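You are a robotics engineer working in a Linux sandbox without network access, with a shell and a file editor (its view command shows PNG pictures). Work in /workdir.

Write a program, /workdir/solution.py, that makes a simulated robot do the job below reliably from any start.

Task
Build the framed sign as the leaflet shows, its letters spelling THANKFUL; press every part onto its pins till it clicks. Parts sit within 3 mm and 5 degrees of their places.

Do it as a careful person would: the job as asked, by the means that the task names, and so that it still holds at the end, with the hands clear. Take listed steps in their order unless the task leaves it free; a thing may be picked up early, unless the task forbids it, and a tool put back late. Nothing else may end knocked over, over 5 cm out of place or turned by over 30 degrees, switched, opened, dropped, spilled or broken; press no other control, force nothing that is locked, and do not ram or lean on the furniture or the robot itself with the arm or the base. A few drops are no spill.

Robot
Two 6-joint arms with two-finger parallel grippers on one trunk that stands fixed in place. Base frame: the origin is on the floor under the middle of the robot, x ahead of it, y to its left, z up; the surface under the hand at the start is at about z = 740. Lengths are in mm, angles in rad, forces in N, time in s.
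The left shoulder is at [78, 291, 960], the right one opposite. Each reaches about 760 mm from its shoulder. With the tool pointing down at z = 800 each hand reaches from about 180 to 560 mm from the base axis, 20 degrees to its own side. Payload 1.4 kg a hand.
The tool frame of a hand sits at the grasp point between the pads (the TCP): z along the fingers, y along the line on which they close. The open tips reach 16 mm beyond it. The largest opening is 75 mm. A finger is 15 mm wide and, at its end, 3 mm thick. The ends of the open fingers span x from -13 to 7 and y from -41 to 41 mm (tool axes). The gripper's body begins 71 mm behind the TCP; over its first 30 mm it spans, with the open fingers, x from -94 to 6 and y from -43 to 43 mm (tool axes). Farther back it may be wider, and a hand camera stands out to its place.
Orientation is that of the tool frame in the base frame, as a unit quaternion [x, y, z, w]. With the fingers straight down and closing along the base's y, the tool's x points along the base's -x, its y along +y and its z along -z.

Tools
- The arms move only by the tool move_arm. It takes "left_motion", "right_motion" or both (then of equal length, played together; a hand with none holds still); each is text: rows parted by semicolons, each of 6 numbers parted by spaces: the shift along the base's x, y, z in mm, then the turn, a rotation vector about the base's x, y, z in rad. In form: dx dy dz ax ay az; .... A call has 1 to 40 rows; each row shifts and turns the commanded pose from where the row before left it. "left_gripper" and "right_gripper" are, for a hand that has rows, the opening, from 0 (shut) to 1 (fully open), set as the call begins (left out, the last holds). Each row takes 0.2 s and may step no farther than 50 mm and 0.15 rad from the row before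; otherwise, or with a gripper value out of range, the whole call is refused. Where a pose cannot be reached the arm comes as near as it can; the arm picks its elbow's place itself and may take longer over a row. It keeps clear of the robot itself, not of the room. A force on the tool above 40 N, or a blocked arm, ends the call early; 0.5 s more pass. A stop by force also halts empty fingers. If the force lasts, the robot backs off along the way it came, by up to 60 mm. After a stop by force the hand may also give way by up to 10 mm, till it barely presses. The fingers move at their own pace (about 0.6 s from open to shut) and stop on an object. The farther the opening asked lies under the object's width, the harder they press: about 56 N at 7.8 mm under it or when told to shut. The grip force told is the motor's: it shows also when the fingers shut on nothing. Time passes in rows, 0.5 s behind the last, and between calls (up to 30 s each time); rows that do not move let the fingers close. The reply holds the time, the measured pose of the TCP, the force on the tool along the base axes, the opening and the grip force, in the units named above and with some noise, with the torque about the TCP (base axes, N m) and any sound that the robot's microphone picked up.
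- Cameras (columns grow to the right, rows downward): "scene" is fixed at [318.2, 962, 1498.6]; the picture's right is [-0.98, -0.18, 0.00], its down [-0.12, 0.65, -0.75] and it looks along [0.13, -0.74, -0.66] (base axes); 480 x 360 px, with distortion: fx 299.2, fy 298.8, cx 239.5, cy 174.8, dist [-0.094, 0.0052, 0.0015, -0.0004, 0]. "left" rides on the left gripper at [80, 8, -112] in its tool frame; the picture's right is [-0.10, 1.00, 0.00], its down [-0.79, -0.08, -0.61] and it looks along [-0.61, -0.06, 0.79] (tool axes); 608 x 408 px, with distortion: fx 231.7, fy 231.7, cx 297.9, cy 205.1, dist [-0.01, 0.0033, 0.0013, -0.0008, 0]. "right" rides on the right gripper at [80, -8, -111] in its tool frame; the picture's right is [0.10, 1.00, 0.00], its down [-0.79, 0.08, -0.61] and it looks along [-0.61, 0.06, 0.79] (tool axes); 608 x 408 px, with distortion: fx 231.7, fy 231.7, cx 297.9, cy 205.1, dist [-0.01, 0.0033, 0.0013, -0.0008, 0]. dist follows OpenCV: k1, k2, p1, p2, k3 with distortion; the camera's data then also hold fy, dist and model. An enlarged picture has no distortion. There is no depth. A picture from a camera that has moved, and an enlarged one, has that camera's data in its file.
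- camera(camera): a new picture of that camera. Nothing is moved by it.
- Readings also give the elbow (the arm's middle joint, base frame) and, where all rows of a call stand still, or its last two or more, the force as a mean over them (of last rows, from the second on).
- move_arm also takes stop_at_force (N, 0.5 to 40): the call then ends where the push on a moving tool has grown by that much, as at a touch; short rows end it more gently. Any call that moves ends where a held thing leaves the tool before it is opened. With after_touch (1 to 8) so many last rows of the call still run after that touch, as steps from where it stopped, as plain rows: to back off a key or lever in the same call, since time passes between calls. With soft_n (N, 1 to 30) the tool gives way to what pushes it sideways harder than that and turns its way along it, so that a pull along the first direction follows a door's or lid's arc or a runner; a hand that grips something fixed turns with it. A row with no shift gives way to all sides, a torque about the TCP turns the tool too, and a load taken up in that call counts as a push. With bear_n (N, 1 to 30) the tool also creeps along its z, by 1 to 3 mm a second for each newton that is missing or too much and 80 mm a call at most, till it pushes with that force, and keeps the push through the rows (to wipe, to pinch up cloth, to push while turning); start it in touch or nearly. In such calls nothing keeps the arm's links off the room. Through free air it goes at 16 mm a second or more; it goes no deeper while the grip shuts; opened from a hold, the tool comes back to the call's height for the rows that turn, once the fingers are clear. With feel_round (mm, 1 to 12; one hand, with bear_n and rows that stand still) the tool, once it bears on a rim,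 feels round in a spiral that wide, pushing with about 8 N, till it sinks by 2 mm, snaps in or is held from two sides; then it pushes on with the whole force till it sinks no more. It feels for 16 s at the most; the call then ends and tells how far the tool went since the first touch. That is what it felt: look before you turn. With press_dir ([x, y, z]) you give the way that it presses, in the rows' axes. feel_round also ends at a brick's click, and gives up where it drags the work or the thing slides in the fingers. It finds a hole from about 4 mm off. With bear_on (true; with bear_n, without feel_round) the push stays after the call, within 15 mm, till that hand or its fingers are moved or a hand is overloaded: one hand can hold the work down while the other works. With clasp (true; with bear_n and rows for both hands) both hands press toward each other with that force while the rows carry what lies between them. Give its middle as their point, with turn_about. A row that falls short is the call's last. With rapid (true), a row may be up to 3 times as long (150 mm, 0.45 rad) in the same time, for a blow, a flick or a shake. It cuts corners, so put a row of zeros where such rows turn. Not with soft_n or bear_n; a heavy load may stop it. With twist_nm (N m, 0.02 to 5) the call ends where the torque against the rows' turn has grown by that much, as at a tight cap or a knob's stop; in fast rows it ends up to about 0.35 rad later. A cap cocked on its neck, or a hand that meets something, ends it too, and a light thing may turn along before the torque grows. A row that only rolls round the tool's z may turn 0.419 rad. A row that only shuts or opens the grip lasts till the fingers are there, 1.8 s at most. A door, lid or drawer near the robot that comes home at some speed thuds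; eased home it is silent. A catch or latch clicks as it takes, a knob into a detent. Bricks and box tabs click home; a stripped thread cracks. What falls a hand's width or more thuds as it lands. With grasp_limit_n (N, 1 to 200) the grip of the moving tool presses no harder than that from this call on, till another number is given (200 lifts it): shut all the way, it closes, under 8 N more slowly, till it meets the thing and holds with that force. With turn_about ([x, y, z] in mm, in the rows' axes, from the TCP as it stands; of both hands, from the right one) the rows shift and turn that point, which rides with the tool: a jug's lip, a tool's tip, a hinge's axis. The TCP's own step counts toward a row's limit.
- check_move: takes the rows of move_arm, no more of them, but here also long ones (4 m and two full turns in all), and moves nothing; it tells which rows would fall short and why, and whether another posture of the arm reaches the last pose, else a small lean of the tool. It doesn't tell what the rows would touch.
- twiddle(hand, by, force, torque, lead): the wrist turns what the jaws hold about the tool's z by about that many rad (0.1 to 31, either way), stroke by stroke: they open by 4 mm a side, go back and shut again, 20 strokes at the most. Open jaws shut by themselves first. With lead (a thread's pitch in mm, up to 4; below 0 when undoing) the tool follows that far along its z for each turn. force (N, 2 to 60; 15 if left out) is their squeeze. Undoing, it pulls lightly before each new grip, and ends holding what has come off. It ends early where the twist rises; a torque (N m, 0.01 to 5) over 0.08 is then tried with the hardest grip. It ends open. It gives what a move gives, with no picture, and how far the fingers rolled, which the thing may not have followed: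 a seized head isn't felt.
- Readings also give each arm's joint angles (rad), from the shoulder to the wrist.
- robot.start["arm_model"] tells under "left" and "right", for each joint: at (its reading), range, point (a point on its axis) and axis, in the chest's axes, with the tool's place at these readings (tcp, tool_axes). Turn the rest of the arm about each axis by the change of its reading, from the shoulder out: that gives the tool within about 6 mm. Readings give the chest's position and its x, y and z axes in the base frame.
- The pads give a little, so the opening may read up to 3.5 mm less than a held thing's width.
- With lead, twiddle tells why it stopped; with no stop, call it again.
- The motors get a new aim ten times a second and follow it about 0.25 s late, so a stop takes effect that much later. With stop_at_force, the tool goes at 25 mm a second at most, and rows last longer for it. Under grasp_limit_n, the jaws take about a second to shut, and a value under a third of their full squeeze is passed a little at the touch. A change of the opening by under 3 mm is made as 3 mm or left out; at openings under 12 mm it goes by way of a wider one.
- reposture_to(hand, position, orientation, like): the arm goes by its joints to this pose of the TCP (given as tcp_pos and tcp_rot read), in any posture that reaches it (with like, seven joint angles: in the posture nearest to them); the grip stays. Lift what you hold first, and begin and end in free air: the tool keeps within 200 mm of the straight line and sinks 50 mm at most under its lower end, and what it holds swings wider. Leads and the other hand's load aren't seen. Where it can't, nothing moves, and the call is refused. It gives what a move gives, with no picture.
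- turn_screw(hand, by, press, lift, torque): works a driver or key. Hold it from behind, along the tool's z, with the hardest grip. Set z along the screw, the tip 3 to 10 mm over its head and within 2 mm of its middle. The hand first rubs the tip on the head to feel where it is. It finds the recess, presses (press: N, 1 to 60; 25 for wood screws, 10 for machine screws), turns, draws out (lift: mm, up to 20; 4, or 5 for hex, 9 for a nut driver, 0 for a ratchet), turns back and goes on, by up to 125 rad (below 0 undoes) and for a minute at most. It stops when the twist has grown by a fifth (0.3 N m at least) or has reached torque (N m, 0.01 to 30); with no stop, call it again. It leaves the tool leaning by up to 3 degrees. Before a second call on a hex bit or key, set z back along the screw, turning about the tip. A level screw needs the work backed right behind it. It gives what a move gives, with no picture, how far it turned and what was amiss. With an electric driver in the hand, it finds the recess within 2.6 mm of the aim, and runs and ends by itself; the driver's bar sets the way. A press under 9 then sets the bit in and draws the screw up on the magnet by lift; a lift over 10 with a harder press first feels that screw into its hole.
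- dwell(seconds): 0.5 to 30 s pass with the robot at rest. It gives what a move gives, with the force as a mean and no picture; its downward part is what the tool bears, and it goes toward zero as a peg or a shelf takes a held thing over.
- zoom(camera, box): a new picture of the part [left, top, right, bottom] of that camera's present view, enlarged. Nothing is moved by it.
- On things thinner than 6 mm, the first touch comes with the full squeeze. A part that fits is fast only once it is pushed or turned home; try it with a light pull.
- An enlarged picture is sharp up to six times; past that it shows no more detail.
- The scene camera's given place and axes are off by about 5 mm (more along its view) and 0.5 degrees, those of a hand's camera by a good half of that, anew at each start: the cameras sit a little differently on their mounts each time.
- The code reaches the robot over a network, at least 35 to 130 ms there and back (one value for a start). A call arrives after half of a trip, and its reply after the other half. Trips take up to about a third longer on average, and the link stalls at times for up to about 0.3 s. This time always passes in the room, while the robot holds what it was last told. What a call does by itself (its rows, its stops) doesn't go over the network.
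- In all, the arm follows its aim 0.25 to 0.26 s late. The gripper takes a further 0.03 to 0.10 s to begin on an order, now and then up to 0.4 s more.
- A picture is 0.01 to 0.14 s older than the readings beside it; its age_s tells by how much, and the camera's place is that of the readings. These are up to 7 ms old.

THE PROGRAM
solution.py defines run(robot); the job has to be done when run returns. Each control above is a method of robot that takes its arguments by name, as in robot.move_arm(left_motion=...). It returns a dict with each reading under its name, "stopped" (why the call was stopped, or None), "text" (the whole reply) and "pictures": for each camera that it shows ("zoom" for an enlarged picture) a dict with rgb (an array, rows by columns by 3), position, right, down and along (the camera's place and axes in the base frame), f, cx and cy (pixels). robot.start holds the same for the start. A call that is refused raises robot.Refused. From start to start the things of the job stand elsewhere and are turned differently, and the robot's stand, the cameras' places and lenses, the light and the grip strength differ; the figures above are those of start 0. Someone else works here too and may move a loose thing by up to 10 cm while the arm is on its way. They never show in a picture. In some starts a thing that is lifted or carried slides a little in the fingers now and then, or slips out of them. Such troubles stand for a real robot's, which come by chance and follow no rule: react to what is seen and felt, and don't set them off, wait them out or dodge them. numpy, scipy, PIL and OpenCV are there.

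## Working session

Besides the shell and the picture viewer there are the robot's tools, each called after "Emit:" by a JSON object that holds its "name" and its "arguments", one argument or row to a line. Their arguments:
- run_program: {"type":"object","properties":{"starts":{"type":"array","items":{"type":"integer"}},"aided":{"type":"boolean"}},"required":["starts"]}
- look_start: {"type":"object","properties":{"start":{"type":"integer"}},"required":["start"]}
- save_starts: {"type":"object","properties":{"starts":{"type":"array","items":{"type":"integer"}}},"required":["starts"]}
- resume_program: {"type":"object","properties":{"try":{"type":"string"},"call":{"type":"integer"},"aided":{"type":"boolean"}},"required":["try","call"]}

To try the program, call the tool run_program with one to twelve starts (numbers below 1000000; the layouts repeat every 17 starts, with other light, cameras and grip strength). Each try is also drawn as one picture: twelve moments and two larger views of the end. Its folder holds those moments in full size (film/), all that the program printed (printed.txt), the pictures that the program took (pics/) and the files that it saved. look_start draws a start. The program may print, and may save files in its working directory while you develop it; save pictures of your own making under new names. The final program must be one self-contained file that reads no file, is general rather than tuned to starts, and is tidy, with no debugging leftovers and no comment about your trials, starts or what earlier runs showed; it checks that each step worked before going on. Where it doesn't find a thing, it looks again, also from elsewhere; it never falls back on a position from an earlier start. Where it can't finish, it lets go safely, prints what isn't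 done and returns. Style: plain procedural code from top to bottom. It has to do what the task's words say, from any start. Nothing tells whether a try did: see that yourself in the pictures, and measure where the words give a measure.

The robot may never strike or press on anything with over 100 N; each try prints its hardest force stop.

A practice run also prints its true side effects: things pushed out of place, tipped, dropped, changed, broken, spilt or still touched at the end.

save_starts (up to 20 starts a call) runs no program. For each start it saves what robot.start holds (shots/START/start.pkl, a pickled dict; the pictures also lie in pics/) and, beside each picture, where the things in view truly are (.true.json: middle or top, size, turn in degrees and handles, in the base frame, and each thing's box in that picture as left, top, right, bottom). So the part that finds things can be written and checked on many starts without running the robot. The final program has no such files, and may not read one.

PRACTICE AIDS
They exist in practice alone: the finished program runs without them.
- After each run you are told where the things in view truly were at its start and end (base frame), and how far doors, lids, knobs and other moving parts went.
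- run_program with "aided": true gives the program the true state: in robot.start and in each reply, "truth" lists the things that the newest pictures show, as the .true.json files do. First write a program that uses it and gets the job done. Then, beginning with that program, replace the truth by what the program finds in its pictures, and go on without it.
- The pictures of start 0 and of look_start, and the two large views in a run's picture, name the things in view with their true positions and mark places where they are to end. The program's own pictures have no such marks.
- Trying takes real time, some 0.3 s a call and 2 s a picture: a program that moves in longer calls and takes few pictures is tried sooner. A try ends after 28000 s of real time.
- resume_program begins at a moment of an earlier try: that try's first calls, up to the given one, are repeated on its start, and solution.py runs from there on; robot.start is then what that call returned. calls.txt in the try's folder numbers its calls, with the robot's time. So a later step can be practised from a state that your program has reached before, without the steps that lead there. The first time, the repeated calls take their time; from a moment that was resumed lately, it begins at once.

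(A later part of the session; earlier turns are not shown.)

```bash
cd /workdir; wc -l src/*.py; cat src/a_geo.py src/b_kit.py src/c_arm.py
```

```text
    94 src/a_geo.py
   110 src/b_kit.py
    72 src/c_arm.py
   198 src/d_fit.py
   174 src/e_move.py
   177 src/f_see.py
   560 src/g_find.py
   185 src/h_hand.py
   233 src/i_plan.py
   330 src/j_act.py
    92 src/k_run.py
  2225 total
from itertools import product

import cv2
import numpy as np
from scipy.optimize import least_squares
from scipy.spatial.transform import Rotation

TABLE = 740.0
HANDS = ('left', 'right')
EYE = np.eye(4)
QUARTER = np.pi / 2


# ---------------------------------------------------------------- poses

def turn(v):
    return Rotation.from_rotvec(v).as_matrix()


def turn_of(R):
    return Rotation.from_matrix(R).as_rotvec()


def about(axis, angle):
    """Rotation matrices about the x, y or z axis (0, 1, 2) for any array of angles."""
    c, s = np.cos(angle), np.sin(angle)
    R = np.zeros(np.shape(angle) + (3, 3))
    i, j = (axis + 1) % 3, (axis + 2) % 3
    R[..., axis, axis], R[..., i, i], R[..., j, j], R[..., j, i], R[..., i, j] = 1, c, c, s, -s
    return R


def pose(R, p):
    T = np.zeros(np.broadcast_shapes(np.shape(R)[:-2], np.shape(p)[:-1]) + (4, 4))
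    T[..., :3, :3], T[..., :3, 3], T[..., 3, 3] = R, p, 1
    return T


def inv(T):
    R = np.swapaxes(T[..., :3, :3], -1, -2)
    return pose(R, -(R @ T[..., :3, 3:])[..., 0])


def flat(x, y, yaw=0.0, z=TABLE):
    return pose(about(2, yaw), np.stack(np.broadcast_arrays(x, y, z), -1))


def yaw_of(T):
    return np.arctan2(T[..., 1, 0], T[..., 0, 0])


def levelled(T, z=TABLE):
    return flat(T[0, 3], T[1, 3], yaw_of(T), z)


def raised(T, dz):
    return flat(0, 0, 0, dz) @ T


def place(T, P):
    """The points P, given in the frame T, in the frame that T is given in."""
    P = np.asarray(P, float)
    if P.ndim == 1:
        return T[..., :3, :3] @ P + T[..., :3, 3]
    return P @ np.swapaxes(T[..., :3, :3], -1, -2) + T[..., None, :3, 3]


def moved(T, d, pivot):
    """T shifted by d[:3] and turned by the rotation vector d[3:] about the pivot."""
    R = turn(d[3:])
    return pose(R, pivot + d[:3] - R @ pivot) @ T


def offset(A, B):
    """Shift and rotation vector that lead from the pose A to the pose B."""
    return np.r_[B[:3, 3] - A[:3, 3], turn_of(B[:3, :3] @ A[:3, :3].T)]


def blend(A, B, s):
    return moved(A, offset(A, B) * s, A[:3, 3])


def wrap(a):
    return (a + np.pi) % (2 * np.pi) - np.pi


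def norm(v):
    return np.linalg.norm(v, axis=-1)


def downward(p, yaw=0.0, tilt=0.0, roll=0.0):
    """Tool pose at p, rolled about its own axis, with the fingers leaning from straight down toward yaw."""
    return pose(about(2, yaw) @ about(1, -tilt) @ about(2, roll) @ np.diag([-1.0, 1, -1]), p)


# ---------------------------------------------------------------- the kit
# Each part is an outline with a height, holes (x, y, radius) and pins (x, y, radius, height), in mm.

def rect(a, b):
    return [(-a / 2, -b / 2), (a / 2, -b / 2), (a / 2, b / 2), (-a / 2, b / 2)]


def paired(items):
    return [(s * item[0],) + item[1:] for item in items for s in (-1, 1)]


def along(loop, step):
    """Points about step mm apart round the outline."""
    closed = np.vstack([loop, loop[:1]])
    length = np.r_[0, np.cumsum(norm(np.diff(closed, axis=0)))]
    return np.stack([np.interp(np.arange(0, length[-1], step), length, column) for column in closed.T], 1)


def make_shape(loops, height, holes=(), pins=()):
    loops = [np.array(loop, float) for loop in loops]
    low, high = loops[0].min(0), loops[0].max(0)
    inside = np.zeros(((high - low + 24) * 4).astype(int)[::-1], np.uint8)
    cv2.fillPoly(inside, [np.round((loop - low + 12) * 64).astype(np.int32) for loop in loops], 1, shift=4)
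    depth = (cv2.distanceTransform(inside, cv2.DIST_L2, 5) - cv2.distanceTransform(1 - inside, cv2.DIST_L2, 5)) / 4
    holes, pins = np.array(holes, float).reshape(-1, 3), np.array(pins, float).reshape(-1, 4)
    top = height + max(pins[:, 3], default=0)
    box = np.array([(x, y, z) for z in (0, top) for x, y in rect(*(high - low)) + (low + high) / 2])
    filled = np.argwhere(inside)[:, ::-1] / 4 + low - 12
    cloud = np.vstack([along(loops[0], 8), np.argwhere(inside[::48, ::48])[:, ::-1] * 12 + low - 12])
    return dict(loops=loops, h=height, top=top, holes=holes, pins=pins, low=low, high=high, depth=depth, box=box,
                radius=norm(loops[0]).max(), centre=filled.mean(0), cloud=np.c_[cloud, np.full(len(cloud), 2)])


def depth_in(shape, xy):
    """How deep the points lie inside the outline; negative outside, down to about -12."""
    ij = np.round((xy - shape['low'] + 12) * 4).astype(int)
    rows, columns = shape['depth'].shape
    return shape['depth'][np.clip(ij[..., 1], 0, rows - 1), np.clip(ij[..., 0], 0, columns - 1)]


WORD = 'THANKFUL'
ARC = np.linspace(0, np.pi, 13)
LETTER_OUTLINES = {
    'T': [[(-4.5, -22), (4.5, -22), (4.5, 13), (16.5, 13), (16.5, 22), (-16.5, 22), (-16.5, 13), (-4.5, 13)]],
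    'H': [[(-16.5, -22), (-7.5, -22), (-7.5, -4.5), (7.5, -4.5), (7.5, -22), (16.5, -22), (16.5, 22), (7.5, 22),
           (7.5, 4.5), (-7.5, 4.5), (-7.5, 22), (-16.5, 22)]],
    'A': [[(-17.5, -22), (-7.9, -22), (-5.9, -14), (5.9, -14), (7.9, -22), (17.5, -22), (5.6, 22), (-5.6, 22)],
          [(-3.9, -6), (0, 10), (3.9, -6)]],
    'N': [[(-16.5, -22), (-7.5, -22), (-7.5, 4.1), (7.7, -22), (16.5, -22), (16.5, 22), (7.5, 22), (7.5, -4.1),
           (-7.7, 22), (-16.5, 22)]],
    'K': [[(-16, -22), (-7, -22), (-7, -9.2), (-2.5, -3.2), (6.5, -22), (16.4, -22), (3.5, 5), (16, 22), (5, 22),
           (-7, 5.9), (-7, 22), (-16, 22)]],
    'F': [[(-16.5, -22), (-7.5, -22), (-7.5, -5.5), (11.5, -5.5), (11.5, 3.5), (-7.5, 3.5), (-7.5, 13), (16.5, 13),
           (16.5, 22), (-16.5, 22)]],
    'U': [[(-16.5, 22), *zip(-16.5 * np.cos(ARC), -5.5 - 16.5 * np.sin(ARC)), (16.5, 22), (7.5, 22),
           *zip(7.5 * np.cos(ARC), -5.5 - 7.5 * np.sin(ARC)), (-7.5, 22)]],
    'L': [[(-16.5, -22), (16.5, -22), (16.5, -13), (-7.5, -13), (-7.5, 22), (-16.5, 22)]]}
LETTER_HOLES = {'T': [(0, 16.5), (0, -16.5)], 'H': [(-12, 15), (12, -15)], 'A': [(0, 16.3), (0, -10)],
                'N': [(-12, 15), (12, -15)], 'K': [(-11.5, 15), (-11.5, -15)], 'F': [(10, 17.5), (-12, -15)],
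                'U': [(-12, 14), (12, 14)], 'L': [(-12, 15), (10, -17.5)]}
LETTER_AT = {letter: (i - 3.5) * 38 for i, letter in enumerate(WORD)}
SPRIG = np.array([
    (-50.7, 8.0), (-46.0, 3.2), (-39.7, -0.6), (-34.4, -2.6), (-29.3, -3.3), (-23.8, -2.7), (-18.8, -1.0),
    (-18.2, -2.0), (-23.6, -5.1), (-28.8, -9.4), (-32.7, -14.5), (-26.7, -15.4), (-19.4, -14.9), (-12.9, -13.1),
    (-6.9, -9.5), (-1.7, -3.6), (7.0, -4.5), (7.2, -5.2), (2.3, -9.2), (-2.0, -14.8), (-4.7, -21.0), (2.6, -20.4),
    (10.1, -17.9), (15.5, -14.1), (18.9, -10.0), (21.0, -5.9), (29.7, -6.7), (29.9, -7.6), (25.9, -11.4),
    (22.9, -15.8), (21.2, -20.0), (27.6, -19.0), (33.9, -16.2), (38.1, -12.4), (40.9, -8.0), (46.3, -8.6),
    (48.1, -7.8), (48.9, -5.8), (47.9, -4.0), (46.6, -3.4), (26.6, -1.0), (24.7, 4.8), (21.2, 9.7), (16.6, 13.2),
    (10.6, 15.9), (5.2, 17.0), (6.3, 11.5), (9.1, 5.4), (12.5, 1.0), (12.0, 0.5), (3.5, 1.3), (1.7, 6.5),
    (-1.7, 11.4), (-6.4, 15.0), (-13.0, 17.9), (-19.7, 19.0), (-18.5, 14.2), (-15.4, 8.4), (-11.8, 3.9),
    (-12.3, 3.3), (-18.2, 4.1), (-22.9, 7.9), (-27.8, 10.3), (-33.4, 11.5), (-39.5, 11.3), (-45.9, 10.0)])
HEART_SIDE = [(21.1 * np.sin(t) ** 3, 3.3 + 1.32 * (13 * np.cos(t) - 5 * np.cos(2 * t) - 2 * np.cos(3 * t) - np.cos(4 * t)))
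              for t in np.radians(np.arange(150, 29, -12))]
HEART = [(0, -18.2), *HEART_SIDE, (0, 11.5), *[(-x, y) for x, y in HEART_SIDE[::-1]]]

SHAPES = {
    'board': make_shape([rect(360, 210)], 10, pins=paired([
        (120, 94, 3, 11.5), (120, -94, 3, 11.5), (169, 75, 3, 11.5), (169, -75, 3, 11.5),
        (120, 69.33, 3, 8.5), (135, 12, 3, 8.5), (147, -70.33, 3, 8.5)])),
    'top plank': make_shape([rect(314, 54.4)], 9.6, paired([(120, 14, 3.35)]), paired([(10, 6, 1.8, 7.5)])),
    'bottom plank': make_shape([rect(314, 54.4)], 9.6, paired([(147, -15, 3.35)]),
                               paired([(115, 5.1, 1.8, 7.5), (67.85, 6.95, 1.8, 7.5)])),
    'word plank': make_shape([rect(314, 54.3)], 17.6, pins=[(LETTER_AT[letter] + x, y, 1.8, 7.5)
                                                            for letter in WORD for x, y in LETTER_HOLES[letter]]),
    'long rail': make_shape([rect(314, 21.8)], 24.9, paired([(120, 0, 3.4)])),
    'short rail': make_shape([rect(210, 21.8)], 24.9, paired([(75, 0, 3.4)])),
    'left sprig': make_shape([SPRIG], 9.9, [(-30.7, 4, 2.2), (16.4, 5.8, 2.2)]),
    'right sprig': make_shape([SPRIG[::-1] * (-1, 1)], 9.9, [(30.7, 4, 2.2), (-16.4, 5.8, 2.2)]),
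    'heart': make_shape([HEART], 9.8, paired([(10, 6.25, 2.2)])),
    **{letter: make_shape(LETTER_OUTLINES[letter], 10.8, [(x, y, 2.2) for x, y in LETTER_HOLES[letter]])
       for letter in WORD}}
# Parts that fit either way round, and parts that look the same upside down, though they do not click then.
REVERSIBLE = ('long rail', 'short rail', 'H', 'N')
TURNED_OVER = {kind: pose(about(1, np.pi), (0, 0, SHAPES[kind]['h']))
               for kind in ('long rail', 'short rail', 'T', 'A', 'U', 'heart')}

# The leaflet's steps: each part with its place on the board (x, y, turn, height of its underside).
# The U can be held only by its sides, so it goes in before its neighbours.
STEPS = [
    [('top plank', flat(0, 55.33, 0, 10)), ('bottom plank', flat(0, -55.33, 0, 10))],
    [('word plank', flat(0, 0, 0, 10))],
    [('long rail', flat(0, 94, 0, 10)), ('long rail', flat(0, -94, 0, 10))],
    [('short rail', flat(-169, 0, np.pi / 2, 10)), ('short rail', flat(169, 0, np.pi / 2, 10))],
    *([(letter, flat(LETTER_AT[letter], 0, 0, 27.8)) for letter in group] for group in ('THAN', 'U', 'KFL')),
    [('left sprig', flat(-84.3, -54.2, 0, 19.8)), ('right sprig', flat(84.3, -54.2, 0, 19.8))],
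    [('heart', flat(0, 55.08, 0, 19.8))]]
SEATS = [seat for step in STEPS for seat in step]
KIT = ['board'] + [kind for kind, _ in SEATS]


# ---------------------------------------------------------------- arm model

BASE = {'left': np.array([60.0, 300, 960]), 'right': np.array([60.0, -300, 960])}
UPPER, FORE, WRIST, SHOULDER = 264.0, np.array([245.0, 0, 60]), 74.0, 20.0
HAND = np.array([44.0, 0, 166.3])
TOOL_AXES = np.array([[0.0, 0, 1], [0, 1, 0], [-1, 0, 0]])
STRAIGHT = np.arctan2(FORE[2], FORE[0])
JOINT_LOW = np.array([-2.0, -1.2, STRAIGHT, -1.53, -1.53, -2.055])
JOINT_HIGH = np.array([2.0, 2.0, 2.9, 1.53, 1.53, 2.055])
# Spread of the arm's errors: joint offsets, joint sag, base pose, tool pose.
ERROR_SPREAD = np.array([.01, .03, .03, .07, .04, .07, 0, .02, .02, .02, .02, .01,
                         20, 20, 15, .015, .02, .005, 1, 1, 1, .006, .006, .006])

robot = None
arms = {}


def chain(hand, q):
    """Tool pose at the joint angles q, and the tool's lever about each joint under gravity."""
    R1 = about(2, q[..., 0])
    R2 = R1 @ about(1, q[..., 1])
    R3 = R2 @ about(1, q[..., 2] - np.pi / 2)
    R4 = R3 @ about(1, q[..., 3])
    R5 = R4 @ about(2, q[..., 4])
    R = R5 @ about(0, q[..., 5]) @ TOOL_AXES
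    p2 = BASE[hand] + SHOULDER * R1[..., 0]
    p3 = p2 + UPPER * R2[..., 2]
    p4 = p3 + R3 @ FORE
    p5 = p4 + WRIST * R4[..., 0]
    p = p5 + R @ HAND
    axes = np.stack([R1[..., 2], R1[..., 1], R1[..., 1], R1[..., 1], R4[..., 2], R5[..., 0]], -2)
    lever = np.cross(axes, p[..., None, :] - np.stack([p2, p2, p3, p4, p5, p5], -2))[..., 2]
    return pose(R, p), lever / 300


def joints(hand, T):
    """Joint angles for the tool pose T, and how many mm the arm could still stretch."""
    w = place(T, -HAND) - BASE[hand]
    q1 = np.arctan2(w[..., 1], w[..., 0])
    M = about(2, -q1) @ T[..., :3, :3] @ TOOL_AXES.T
    pitch = np.arctan2(-M[..., 2, 0], M[..., 0, 0])
    pitch = np.where(pitch < -1.5, pitch + 2 * np.pi, pitch)
    r = norm(w[..., :2]) - SHOULDER - WRIST * np.cos(pitch)
    z = w[..., 2] + WRIST * np.sin(pitch)
    fore, span = norm(FORE), np.hypot(r, z)
    bend = np.arccos(np.clip((span ** 2 - UPPER ** 2 - fore ** 2) / (2 * UPPER * fore), -1, 1))
    q2 = np.arctan2(r, z) - np.arctan2(fore * np.sin(bend), UPPER + fore * np.cos(bend))
    q3 = bend + STRAIGHT
    q = [q1, q2, q3, pitch - q2 - q3 + np.pi / 2, np.arcsin(np.clip(M[..., 1, 0], -1, 1)),
         np.arctan2(-M[..., 1, 2], M[..., 1, 1])]
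    return np.stack(q, -1), UPPER + fore - span


def true_pose(hand, read, x=None):
    """Where the tool truly is when its pose is read as given; x holds the arm's errors."""
    x = arms[hand]['error'] if x is None else x
    q = joints(hand, read)[0]
    nominal, lever = chain(hand, q)
    T = chain(hand, q + x[:6] + x[6:12] * lever)[0] @ inv(nominal) @ read
    return moved(T, x[12:18], BASE[hand]) @ pose(turn(x[21:]), x[18:21])


def read_pose(hand, T):
    """The pose to command so that the tool truly comes to T."""
    read = T
    for _ in range(4):
        read = read @ inv(true_pose(hand, read)) @ T
        R = read[..., :3, :3]
        read = pose(1.5 * R - .5 * R @ np.swapaxes(R, -1, -2) @ R, read[..., :3, 3])
    return read
```

```bash
cd /workdir; cat src/d_fit.py src/e_move.py
```

```text
# ---------------------------------------------------------------- fitting shapes to pictures
# A picture holds its pixels, focal length f, centre c, camera pose T and a mask of the gripper.

OUTLINE, CREASE, FOOT, UPRIGHT, HOLE, PIN = range(6)
EDGE_WEIGHT = np.array([1, .7, .3, .5, 1, .8])


def project(picture, X):
    Y = place(inv(picture['T']), X)
    return picture['c'] + picture['f'] * Y[..., :2] / np.maximum(Y[..., 2:], 1), Y[..., 2]


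def in_view(picture, X, border=4):
    uv, depth = project(picture, X)
    rows, columns = picture['mask'].shape
    ok = (depth > 20) & (uv > border).all(-1) & (uv[..., 0] < columns - border - 1) & (uv[..., 1] < rows - border - 1)
    ok[ok] = ~picture['mask'][uv[ok][:, 1].astype(int), uv[ok][:, 0].astype(int)]
    return ok


def hidden(shape, eye, P, margin):
    """Which of the points P the shape hides from the eye, all in the shape's frame."""
    ray = eye - P
    rise = np.where(np.abs(ray[:, 2]) < 1e-3, 1e-3, ray[:, 2])
    near, far = np.sort(np.clip(np.array([-P[:, 2], shape['h'] - P[:, 2]]) / rise, 0, 1), 0)
    t = near[:, None] + np.minimum(far - near, 70 / norm(ray))[:, None] * np.linspace(0, 1, 12)
    out = (depth_in(shape, P[:, None, :2] + t[..., None] * ray[:, None, :2]).max(1) > -margin) & (far - near > 1e-3)
    if len(shape['pins']) and eye[2] > shape['top']:
        to_pin = shape['pins'][None, :, :2] - P[:, None, :2]
        t = (to_pin * ray[:, None, :2]).sum(2) / ((ray[:, :2] ** 2).sum(1)[:, None] + 1e-9)
        t = np.clip(t, ((shape['h'] - P[:, 2]) / rise)[:, None],
                    (shape['h'] + shape['pins'][:, 3] - P[:, 2:]) / rise[:, None])
        crossing = norm(to_pin - t[..., None] * ray[:, None, :2]) < shape['pins'][:, 2] + .3
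        out |= (crossing & (t > 0) & (norm(to_pin) > shape['pins'][:, 2] + .1)).any(1)
    return out


def edges(shape, eye, step):
    """Rows of point, tangent and kind along the shape's edges that face the eye."""
    rows, height = [], shape['h']
    top, foot = (height, 0) if eye[2] > height / 2 else (0, height)

    def add(xy, z, tangent, kind):
        row = np.empty((len(xy), 7))
        row[:, :2], row[:, 2], row[:, 3:6], row[:, 6] = xy, z, tangent, kind
        rows.append(row)

    for loop in shape['loops']:
        side = np.roll(loop, -1, 0) - loop
        length = norm(side)
        tangent = np.c_[side / length[:, None], np.zeros(len(loop))]
        before = np.roll(tangent, 1, 0)
        facing = (eye[0] - loop[:, 0]) * tangent[:, 1] > (eye[1] - loop[:, 1]) * tangent[:, 0]
        sharp = (tangent * before).sum(1) < .8
        starts = np.r_[0, np.cumsum(length)]
        way = np.arange(step / 2, starts[-1], step)
        i = np.searchsorted(starts, way) - 1
        way -= starts[i]
        keep = ~(sharp[i] & (way < .5) | np.roll(sharp, -1)[i] & (length[i] - way < .5))
        i, way = i[keep], way[keep]
        xy = loop[i] + tangent[i, :2] * way[:, None]
        add(xy, top, tangent[i], np.where(facing[i], CREASE, OUTLINE))
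        add(xy[facing[i]], foot, tangent[i][facing[i]], FOOT)
        corners = loop[sharp & (np.cross(before, tangent)[:, 2] > 0) & (facing != np.roll(facing, 1))]
        z = np.arange(step / 2 + .5, height - .5, step)
        add(np.repeat(corners, len(z), 0), np.tile(z, len(corners)), (0, 0, 1), UPRIGHT)
    angle = np.arange(16) * np.pi / 8
    for x, y, radius in shape['holes']:
        add((x, y) + radius * np.c_[np.cos(angle), np.sin(angle)], top,
            np.c_[np.sin(angle), -np.cos(angle), 0 * angle], HOLE)
    if len(shape['pins']) and top:
        pins = np.repeat(shape['pins'], 12, 0)
        angle = np.tile([-1.57] * 4 + [1.57] * 4 + [-.8, -.27, .27, .8], len(shape['pins']))
        angle += np.arctan2(eye[1] - pins[:, 1], eye[0] - pins[:, 0])
        up = np.tile([.12, .28, .44, .6] * 2 + [0] * 4, len(shape['pins']))
        add(pins[:, :2] + pins[:, 2:3] * np.c_[np.cos(angle), np.sin(angle)], height + up * pins[:, 3],
            np.where(up[:, None] > 0, (0, 0, 1), np.c_[-np.sin(angle), np.cos(angle), 0 * angle]), PIN)
    return np.vstack(rows)


def solid(items, others=()):
    """Model of a rigid group of (kind, pose) items: gives the edge samples that a picture shows of it."""
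    def model(T, picture, spacing=7.0):
        eye = picture['T'][:3, 3]
        group = [(SHAPES[kind], T @ Ti) for kind, Ti in items]
        rows = [np.empty((0, 8))]
        shown = []
        for i, (shape, W) in enumerate(group + [(SHAPES[kind], W) for kind, W in others]):
            uv, depth = project(picture, place(W, shape['box']))
            low, high = uv.min(0) - 6, uv.max(0) + 6
            if depth.max() < 20 or (high < 0).any() or (low > picture['mask'].shape[::-1]).any():
                continue
            shown.append((i, shape, inv(W), low, high))
            if i < len(group):
                local = place(inv(W), eye)
                distance = norm(local - np.r_[np.clip(local[:2], shape['low'], shape['high']), shape['h']])
                E = edges(shape, local, np.clip(spacing * distance / picture['f'], .8, 6))
                rows.append(np.c_[place(W, E[:, :3]), E[:, 3:6] @ W[:3, :3].T, E[:, 6], np.full(len(E), i)])
        S = np.vstack(rows)
        S = S[in_view(picture, S[:, :3])]
        uv, keep = project(picture, S[:, :3])[0], np.ones(len(S), bool)
        for i, shape, back, low, high in shown:
            k = keep & (uv > low).all(1) & (uv < high).all(1)
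            if k.any():
                keep[k] = ~hidden(shape, place(back, eye), place(back, S[k, :3]), -.35 if i < len(group) else 1)
        return S[keep]
    return model


def profiles(picture, S, reach, pivot):
    """Edge strength across each sample, how many pixels it moves across with the pose, and whether it lies in glare."""
    X = S[:, :3]
    uv, depth = project(picture, X)
    tangent = project(picture, X + .1 * S[:, 3:6])[0] - uv
    tangent /= norm(tangent)[:, None] + 1e-9
    normal = np.c_[-tangent[:, 1], tangent[:, 0]]
    line = uv[:, None] + np.arange(-reach - 1, reach + 2)[:, None] * normal[:, None]
    colour = sum(cv2.remap(picture['pixels'], (line + k * tangent[:, None]).astype(np.float32), None,
                           cv2.INTER_LINEAR, borderMode=cv2.BORDER_REPLICATE) for k in (-1.5, 0, 1.5)) / 3
    change = colour[:, 2:] - colour[:, :-2]
    light = change.mean(2, keepdims=True)
    strength = np.sqrt(light[..., 0] ** 2 + 3 * ((change - light) ** 2).sum(2))
    strength /= 10 * np.sqrt(colour.mean((1, 2)))[:, None] + 20
    slope = np.c_[normal, -((uv - picture['c']) * normal).sum(1) / picture['f']] * (picture['f'] / depth)[:, None]
    slope = slope @ picture['T'][:3, :3].T
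    burnt = colour[:, reach - 1:reach + 4].min((1, 2)) > 246
    return strength, np.c_[slope, np.cross(X - pivot, slope)], burnt


def nearest_edge(strength, expected, width):
    """Offset in pixels of the edge found near each expected offset, and how clear it is (0 to 1)."""
    reach, row = strength.shape[1] // 2, np.arange(len(strength))
    middle = strength[:, 1:-1]
    peak = np.where((middle >= strength[:, :-2]) & (middle > strength[:, 2:]), middle, 0)
    i = (peak / (peak + .1) * np.exp(-.5 * ((np.arange(1 - reach, reach) - expected[:, None]) / width) ** 2)).argmax(1)
    a, b, c = strength[row, i], strength[row, i + 1], strength[row, i + 2]
    return (i + 1 - reach + np.clip(.5 * (a - c) / np.minimum(a - 2 * b + c, -1e-6), -.5, .5),
            np.clip((peak[row, i] - .025) / .08, 0, 1))


def search(model, T, spread, pictures, pivot):
    """Random search, coarse to fine, for the change of pose that lays most samples on edges."""
    rng, strengths, slopes = np.random.default_rng(0), [], []
    for picture in pictures:
        S = model(T, picture, 10.0)
        if len(S):
            S = S[rng.permutation(len(S))[:400 // len(pictures)]]
            sway = norm(profiles(picture, S, 1, pivot)[1] * spread)
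            reach = int(np.clip(2.5 * np.percentile(sway, 90) + 4, 6, 120))
            strength, J, _ = profiles(picture, S, reach, pivot)
            strength = np.maximum(strength - .02, 0)
            strengths.append(np.pad(strength / (strength + .1), ((0, 0), (120 - reach, 120 - reach))))
            slopes.append(J)
    if not slopes:
        return np.zeros(6)
    strength, J = np.vstack(strengths).astype(np.float32), np.vstack(slopes)
    blur = max(np.sqrt(((J * spread) ** 2).sum(1).mean()) / 5, 1)
    tries = np.vstack([np.zeros(6), rng.normal(size=(2500, 6)) * spread * 1.2])
    while True:
        soft = cv2.GaussianBlur(cv2.dilate(strength, np.ones((1, 2 * int(blur / 2) + 1))), (0, 1), blur * .7)
        hits = soft[np.arange(len(J)), np.clip(tries @ J.T + 120.5, 0, 240).astype(int)].mean(1)
        best = tries[np.argsort(.002 * ((tries / spread) ** 2).sum(1) - hits)[:60]]
        if blur < .9:
            return best[0]
        scatter = np.linalg.inv(J.T @ J / len(J) / (blur * .45) ** 2 + np.diag(4 / spread ** 2))
        parents = best[rng.integers(0, 60, 1200) // rng.integers(1, 4, 1200)]
        tries = np.vstack([best, parents + rng.normal(size=(1200, 6)) @ np.linalg.cholesky(scatter).T])
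        blur *= .72


def fit(model, guess, spread, pictures, pivot=None):
    """Pose near the guess at which the model lies on the pictures' edges, and how well it does."""
    spread = np.array(spread, float)
    pivot = guess[:3, 3] if pivot is None else np.asarray(pivot, float)
    d = search(model, guess, spread, pictures, pivot)
    for width in (2.5, 1.5, 1.2):
        seen = [(picture, model(moved(guess, d, pivot), picture)) for picture in pictures]
        seen = [(S, *profiles(picture, S, 8, pivot + d[:3])) for picture, S in seen if len(S)]
        if sum(len(view[0]) for view in seen) < 20:
            return dict(T=guess, score=0.0, marks=0.0, marked=0, good=0, count=0)
        S, strength, J, burnt = (np.concatenate(column) for column in zip(*seen))
        kind, step = S[:, 6].astype(int), np.zeros(6)
        for _ in range(5):
            found, clear = nearest_edge(strength, J @ step, width * 1.3)
            miss = found - J @ step
            weighted = (J * (clear * EDGE_WEIGHT[kind] / (1 + (2 * miss / width) ** 2) ** 2)[:, None]).T / 1.5 ** 2
            information = weighted @ J
            step += np.linalg.solve(information + np.diag(spread ** -2), weighted @ miss - (d + step) / spread ** 2)
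        d = np.r_[d[:3] + step[:3], turn_of(turn(step[3:]) @ turn(d[3:]))]
    found, clear = nearest_edge(strength, J @ step, 1.5)
    good = (np.abs(found - J @ step) < 1.2) & (clear > .2)
    marks = kind >= HOLE
    return dict(T=moved(guess, d, pivot), pivot=pivot + d[:3], information=information, count=len(good),
                good=good.sum(), score=np.average(good, weights=EDGE_WEIGHT[kind] * np.where(burnt, .2, 1)),
                marks=(good * clear)[marks].mean() if marks.any() else 0.0, marked=marks.sum(),
                error=np.sqrt(np.diag(np.linalg.inv(information + np.diag(spread ** -2)))))


# ---------------------------------------------------------------- moving

# One finger's silhouette (x, y outward from its pad, z in the tool frame), and convex bodies around the gripper.
TIP = 16.0
FINGER_EDGE = np.array([(7.8, 27.9, -62.8), (6.6, 7.6, -11.2), (6.5, 2.95, 15.6), (7.2, 1.75, 15.35), (5.95, 0, 16.2),
                        (-4.75, 0, 16.1), (-28.9, 0, -12)])
FINGER_BODIES = [np.vstack([FINGER_EDGE[1:], (-4.75, 3, 15.6), (6.6, 0, -11.2), (-24, 5, -11.2)]),
                 np.array([(6.6, 7.6, -11.2), (6.6, 0, -11.2), (-28.9, 0, -12), (-24, 5, -11.2), (7.8, 28.5, -62),
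                           (7.8, 0, -62), (-72, 0, -62), (-40, 24, -62), (7.8, 16, -100)])]
HOUSING = np.array([(x, y, z) for x in (-94, 9) for y in (-47, 47) for z in (-62, -122)], float)
FULL_GAP = 75.0
# Nearer than this to full stretch, the arm takes its own friction for a push and may snap its elbow through.
LEAST_SLACK = 4.5

heard = []


def listen(reply):
    heard.extend(line for line in reply['text'].split('\n') if line.startswith('heard'))
    return reply


def take_readings(reply):
    for hand, arm in arms.items():
        arm['read'] = pose(Rotation.from_quat(reply[hand + '_tcp_rot']).as_matrix(), reply[hand + '_tcp_pos'])
        arm['gap'], arm['force'] = reply[hand + '_finger_gap'], np.array(reply[hand + '_force'])
    return reply


def tool_pose(hand):
    return true_pose(hand, arms[hand]['read'])


def slack_at(hand, T):
    """How many mm the arm could still stretch at the true poses T, as it truly stands and as it is read."""
    return np.minimum(joints(hand, T)[1] + 5, joints(hand, moved(T, -arms[hand]['error'][12:18], BASE[hand]))[1])


def margin(hand, T):
    """How far, roughly in mm, the arm stays from the limits of its reach and joints at the true poses T."""
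    error = arms[hand]['error']
    q = joints(hand, moved(T, -error[12:18], BASE[hand]))[0]
    shift = error[:6] + .5 * error[6:12]
    room = np.minimum(q - JOINT_LOW - np.maximum(shift, 0), JOINT_HIGH - q + np.minimum(shift, 0))
    room[..., 2] = JOINT_HIGH[2] - q[..., 2]
    return np.minimum(slack_at(hand, T) - LEAST_SLACK, 150 * room.min(-1))


def short_of_stretch(hand, poses):
    """The poses to command, drawn in where they would straighten the elbow."""
    poses = np.array(poses)
    for _ in range(3):
        q, slack = joints(hand, poses)
        slack = np.minimum(slack, joints(hand, true_pose(hand, poses))[1] + 7)
        poses[:, :2, 3] -= np.maximum(LEAST_SLACK - slack, 0)[:, None] * np.c_[np.cos(q[:, 0]), np.sin(q[:, 0])]
    return poses


def play(paths, **options):
    """Play each hand's poses, as they are to be read, one a row. The reply of a call that ended early has 'short' set."""
    for first in range(0, max(map(len, paths.values())), 40):
        chunks = {hand: [arms[hand]['command'], *short_of_stretch(hand, poses[first:first + 40])]
                  for hand, poses in paths.items()}
        rows = {hand + '_motion': ';'.join(' '.join('%.5f' % v for v in offset(a, b)) for a, b in zip(chunk, chunk[1:]))
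                for hand, chunk in chunks.items()}
        reply = take_readings(listen(robot.move_arm(**rows, **options)))
        reply['short'] = bool(reply['stopped']) or 'out of reach' in reply['text']
        for hand, chunk in chunks.items():
            arms[hand]['command'] = arms[hand]['read'] if reply['short'] else chunk[-1]
        if reply['short']:
            break
    return reply


def send(hand, poses, gap=None, **options):
    if gap is not None:
        options[hand + '_gripper'] = float(np.clip(gap / FULL_GAP, 0, 1))
    return play({hand: poses}, **options)


def in_rows(poses, step):
    """The dense path cut into rows of at most step mm, which ease in and out."""
    poses = np.array(poses)
    spin = turn_of(poses[1:, :3, :3] @ np.swapaxes(poses[:-1, :3, :3], 1, 2))
    length = np.r_[0, np.cumsum(np.maximum(norm(np.diff(poses[:, :3, 3], axis=0)), 330 * norm(spin)) + 1e-9)]
    count = int(length[-1] / step) + 1
    sizes = np.ones(count) if count < 3 else np.r_[.5, np.ones(count - 1), .5]
    at = np.interp(np.cumsum(sizes) / sizes.sum() * length[-1], length, np.arange(len(poses)))
    index = np.minimum(at.astype(int), len(poses) - 2)
    return [blend(poses[i], poses[i + 1], s - i) for i, s in zip(index, at)]


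def go_straight(hand, T, step=15.0, **options):
    return send(hand, in_rows([arms[hand]['command'], read_pose(hand, T)], step), **options)


def set_gap(hand, gap, **options):
    return send(hand, [arms[hand]['command']] * 3, gap, **options)


def pulled_in(hand, poses, spare=LEAST_SLACK):
    """The poses, with those too near the arm's limits drawn toward its shoulder."""
    for _ in range(60):
        bad = (margin(hand, poses) < 0) | (slack_at(hand, poses) < spare)
        if not bad.any():
            break
        inward = BASE[hand][:2] - poses[bad, :2, 3]
        poses[bad, :2, 3] += 2 * inward / norm(inward)[:, None]
    return poses


def swing(hand, A, B, count=40):
    """Path from A to B round the arm's base, turning the tool the way that its wrist can follow."""
    qa, qb = joints(hand, A)[0], joints(hand, B)[0]
    spin = qb[0] - qa[0] - (qb[5] - qa[5])
    spin += wrap(np.arctan2(B[1, 1], B[0, 1]) - np.arctan2(A[1, 1], A[0, 1]) - spin)
    s = np.linspace(0, 1, count)
    R = about(2, s * spin) @ turn(s[:, None] * turn_of(about(2, -spin) @ B[:3, :3] @ A[:3, :3].T)) @ A[:3, :3]
    if np.abs(np.diff(joints(hand, pose(R, A[:3, 3] + np.outer(s, B[:3, 3] - A[:3, 3])))[0][:, 5])).max() > 1 \
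            or min(-A[2, 2], -B[2, 2]) < np.cos(.75):
        R = chain(hand, qa + np.outer(s, qb - qa))[0][:, :3, :3]
    a, b = A[:3, 3] - BASE[hand], B[:3, 3] - BASE[hand]
    angle = np.interp(s, (0, 1), (np.arctan2(a[1], a[0]), np.arctan2(b[1], b[0])))
    radius = np.interp(s, (0, 1), (norm(a[:2]), norm(b[:2])))
    poses = pose(R, BASE[hand] + np.c_[radius * np.cos(angle), radius * np.sin(angle), a[2] + s * (b[2] - a[2])])
    poses[1:-1] = pulled_in(hand, poses[1:-1], np.minimum(6 + 60 * np.minimum(s, 1 - s), 16)[1:-1])
    return poses


def travel(hand, T, load=None, **options):
    """Up, across and down to the true pose T; the load's points keep clear of the parts, the stand and the leaflet."""
    start = true_pose(hand, arms[hand]['command'])
    points = np.array([(0, 0, TIP)]) if load is None else load
    above = [raised(W, max(TABLE + 58 - place(W, points)[:, 2].mean(), TABLE + 45 - place(W, BODY_CLOUD)[:, 2].min(), 0))
             for W in (start, T)]
    path = swing(hand, *(pulled_in(hand, W[None].copy())[0] if W[2, 3] > E[2, 3] else E for W, E in zip(above, (start, T))))
    if load is not None:
        X = place(path, load)
        path[:, 0, 3] += np.clip(np.where(np.abs(X[..., 1]) < 460, 180 - X[..., 0], 0).max(1), 0, None)
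        path[:, 0, 3] -= np.clip(np.where(np.abs(X[..., 1]) < 330, X[..., 0] - 675, 0).max(1), 0, None)
    rows = in_rows([arms[hand]['command'], *read_pose(hand, np.array([*path, T]))], 38 if load is None else 28)
    reply = send(hand, rows + rows[-1:] * (2 if margin(hand, T) > 10 else 4), **options)
    if not reply['short'] and norm(offset(arms[hand]['read'], arms[hand]['command'])[:3]) > 12:
        arms[hand]['command'] = arms[hand]['read']
    return reply


def hover(hand, T, height):
    """A pose above T from which the camera's pictures can be trusted."""
    return pulled_in(hand, raised(T, height)[None], 13)[0]


def around_base(hand, radius, bearing, z, tilt=0.0, roll=0.0):
    """A tool pose in polar terms about the hand's shoulder; bearings grow toward the robot's middle."""
    side = 1 if hand == 'right' else -1
    xy = BASE[hand][:2] + radius * np.array([np.cos(bearing), side * np.sin(bearing)])
    return downward(np.r_[xy, z], side * bearing, tilt, side * roll)


def park(hand):
    if not arms[hand]['stays']:
        travel(hand, around_base(hand, 240, -.9, 950))
        arms[hand]['stays'] = True


def bring(hand, T, **options):
    """Travel to T with the other arm out of the way; after meeting something, once more from higher up."""
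    park(HANDS[hand == 'left'])
    arms[hand]['stays'] = False
    stopped = travel(hand, T, **options)['stopped']
    if stopped and 'held thing' not in stopped:
        go_straight(hand, hover(hand, tool_pose(hand), 60))
        travel(hand, T, **options)
```

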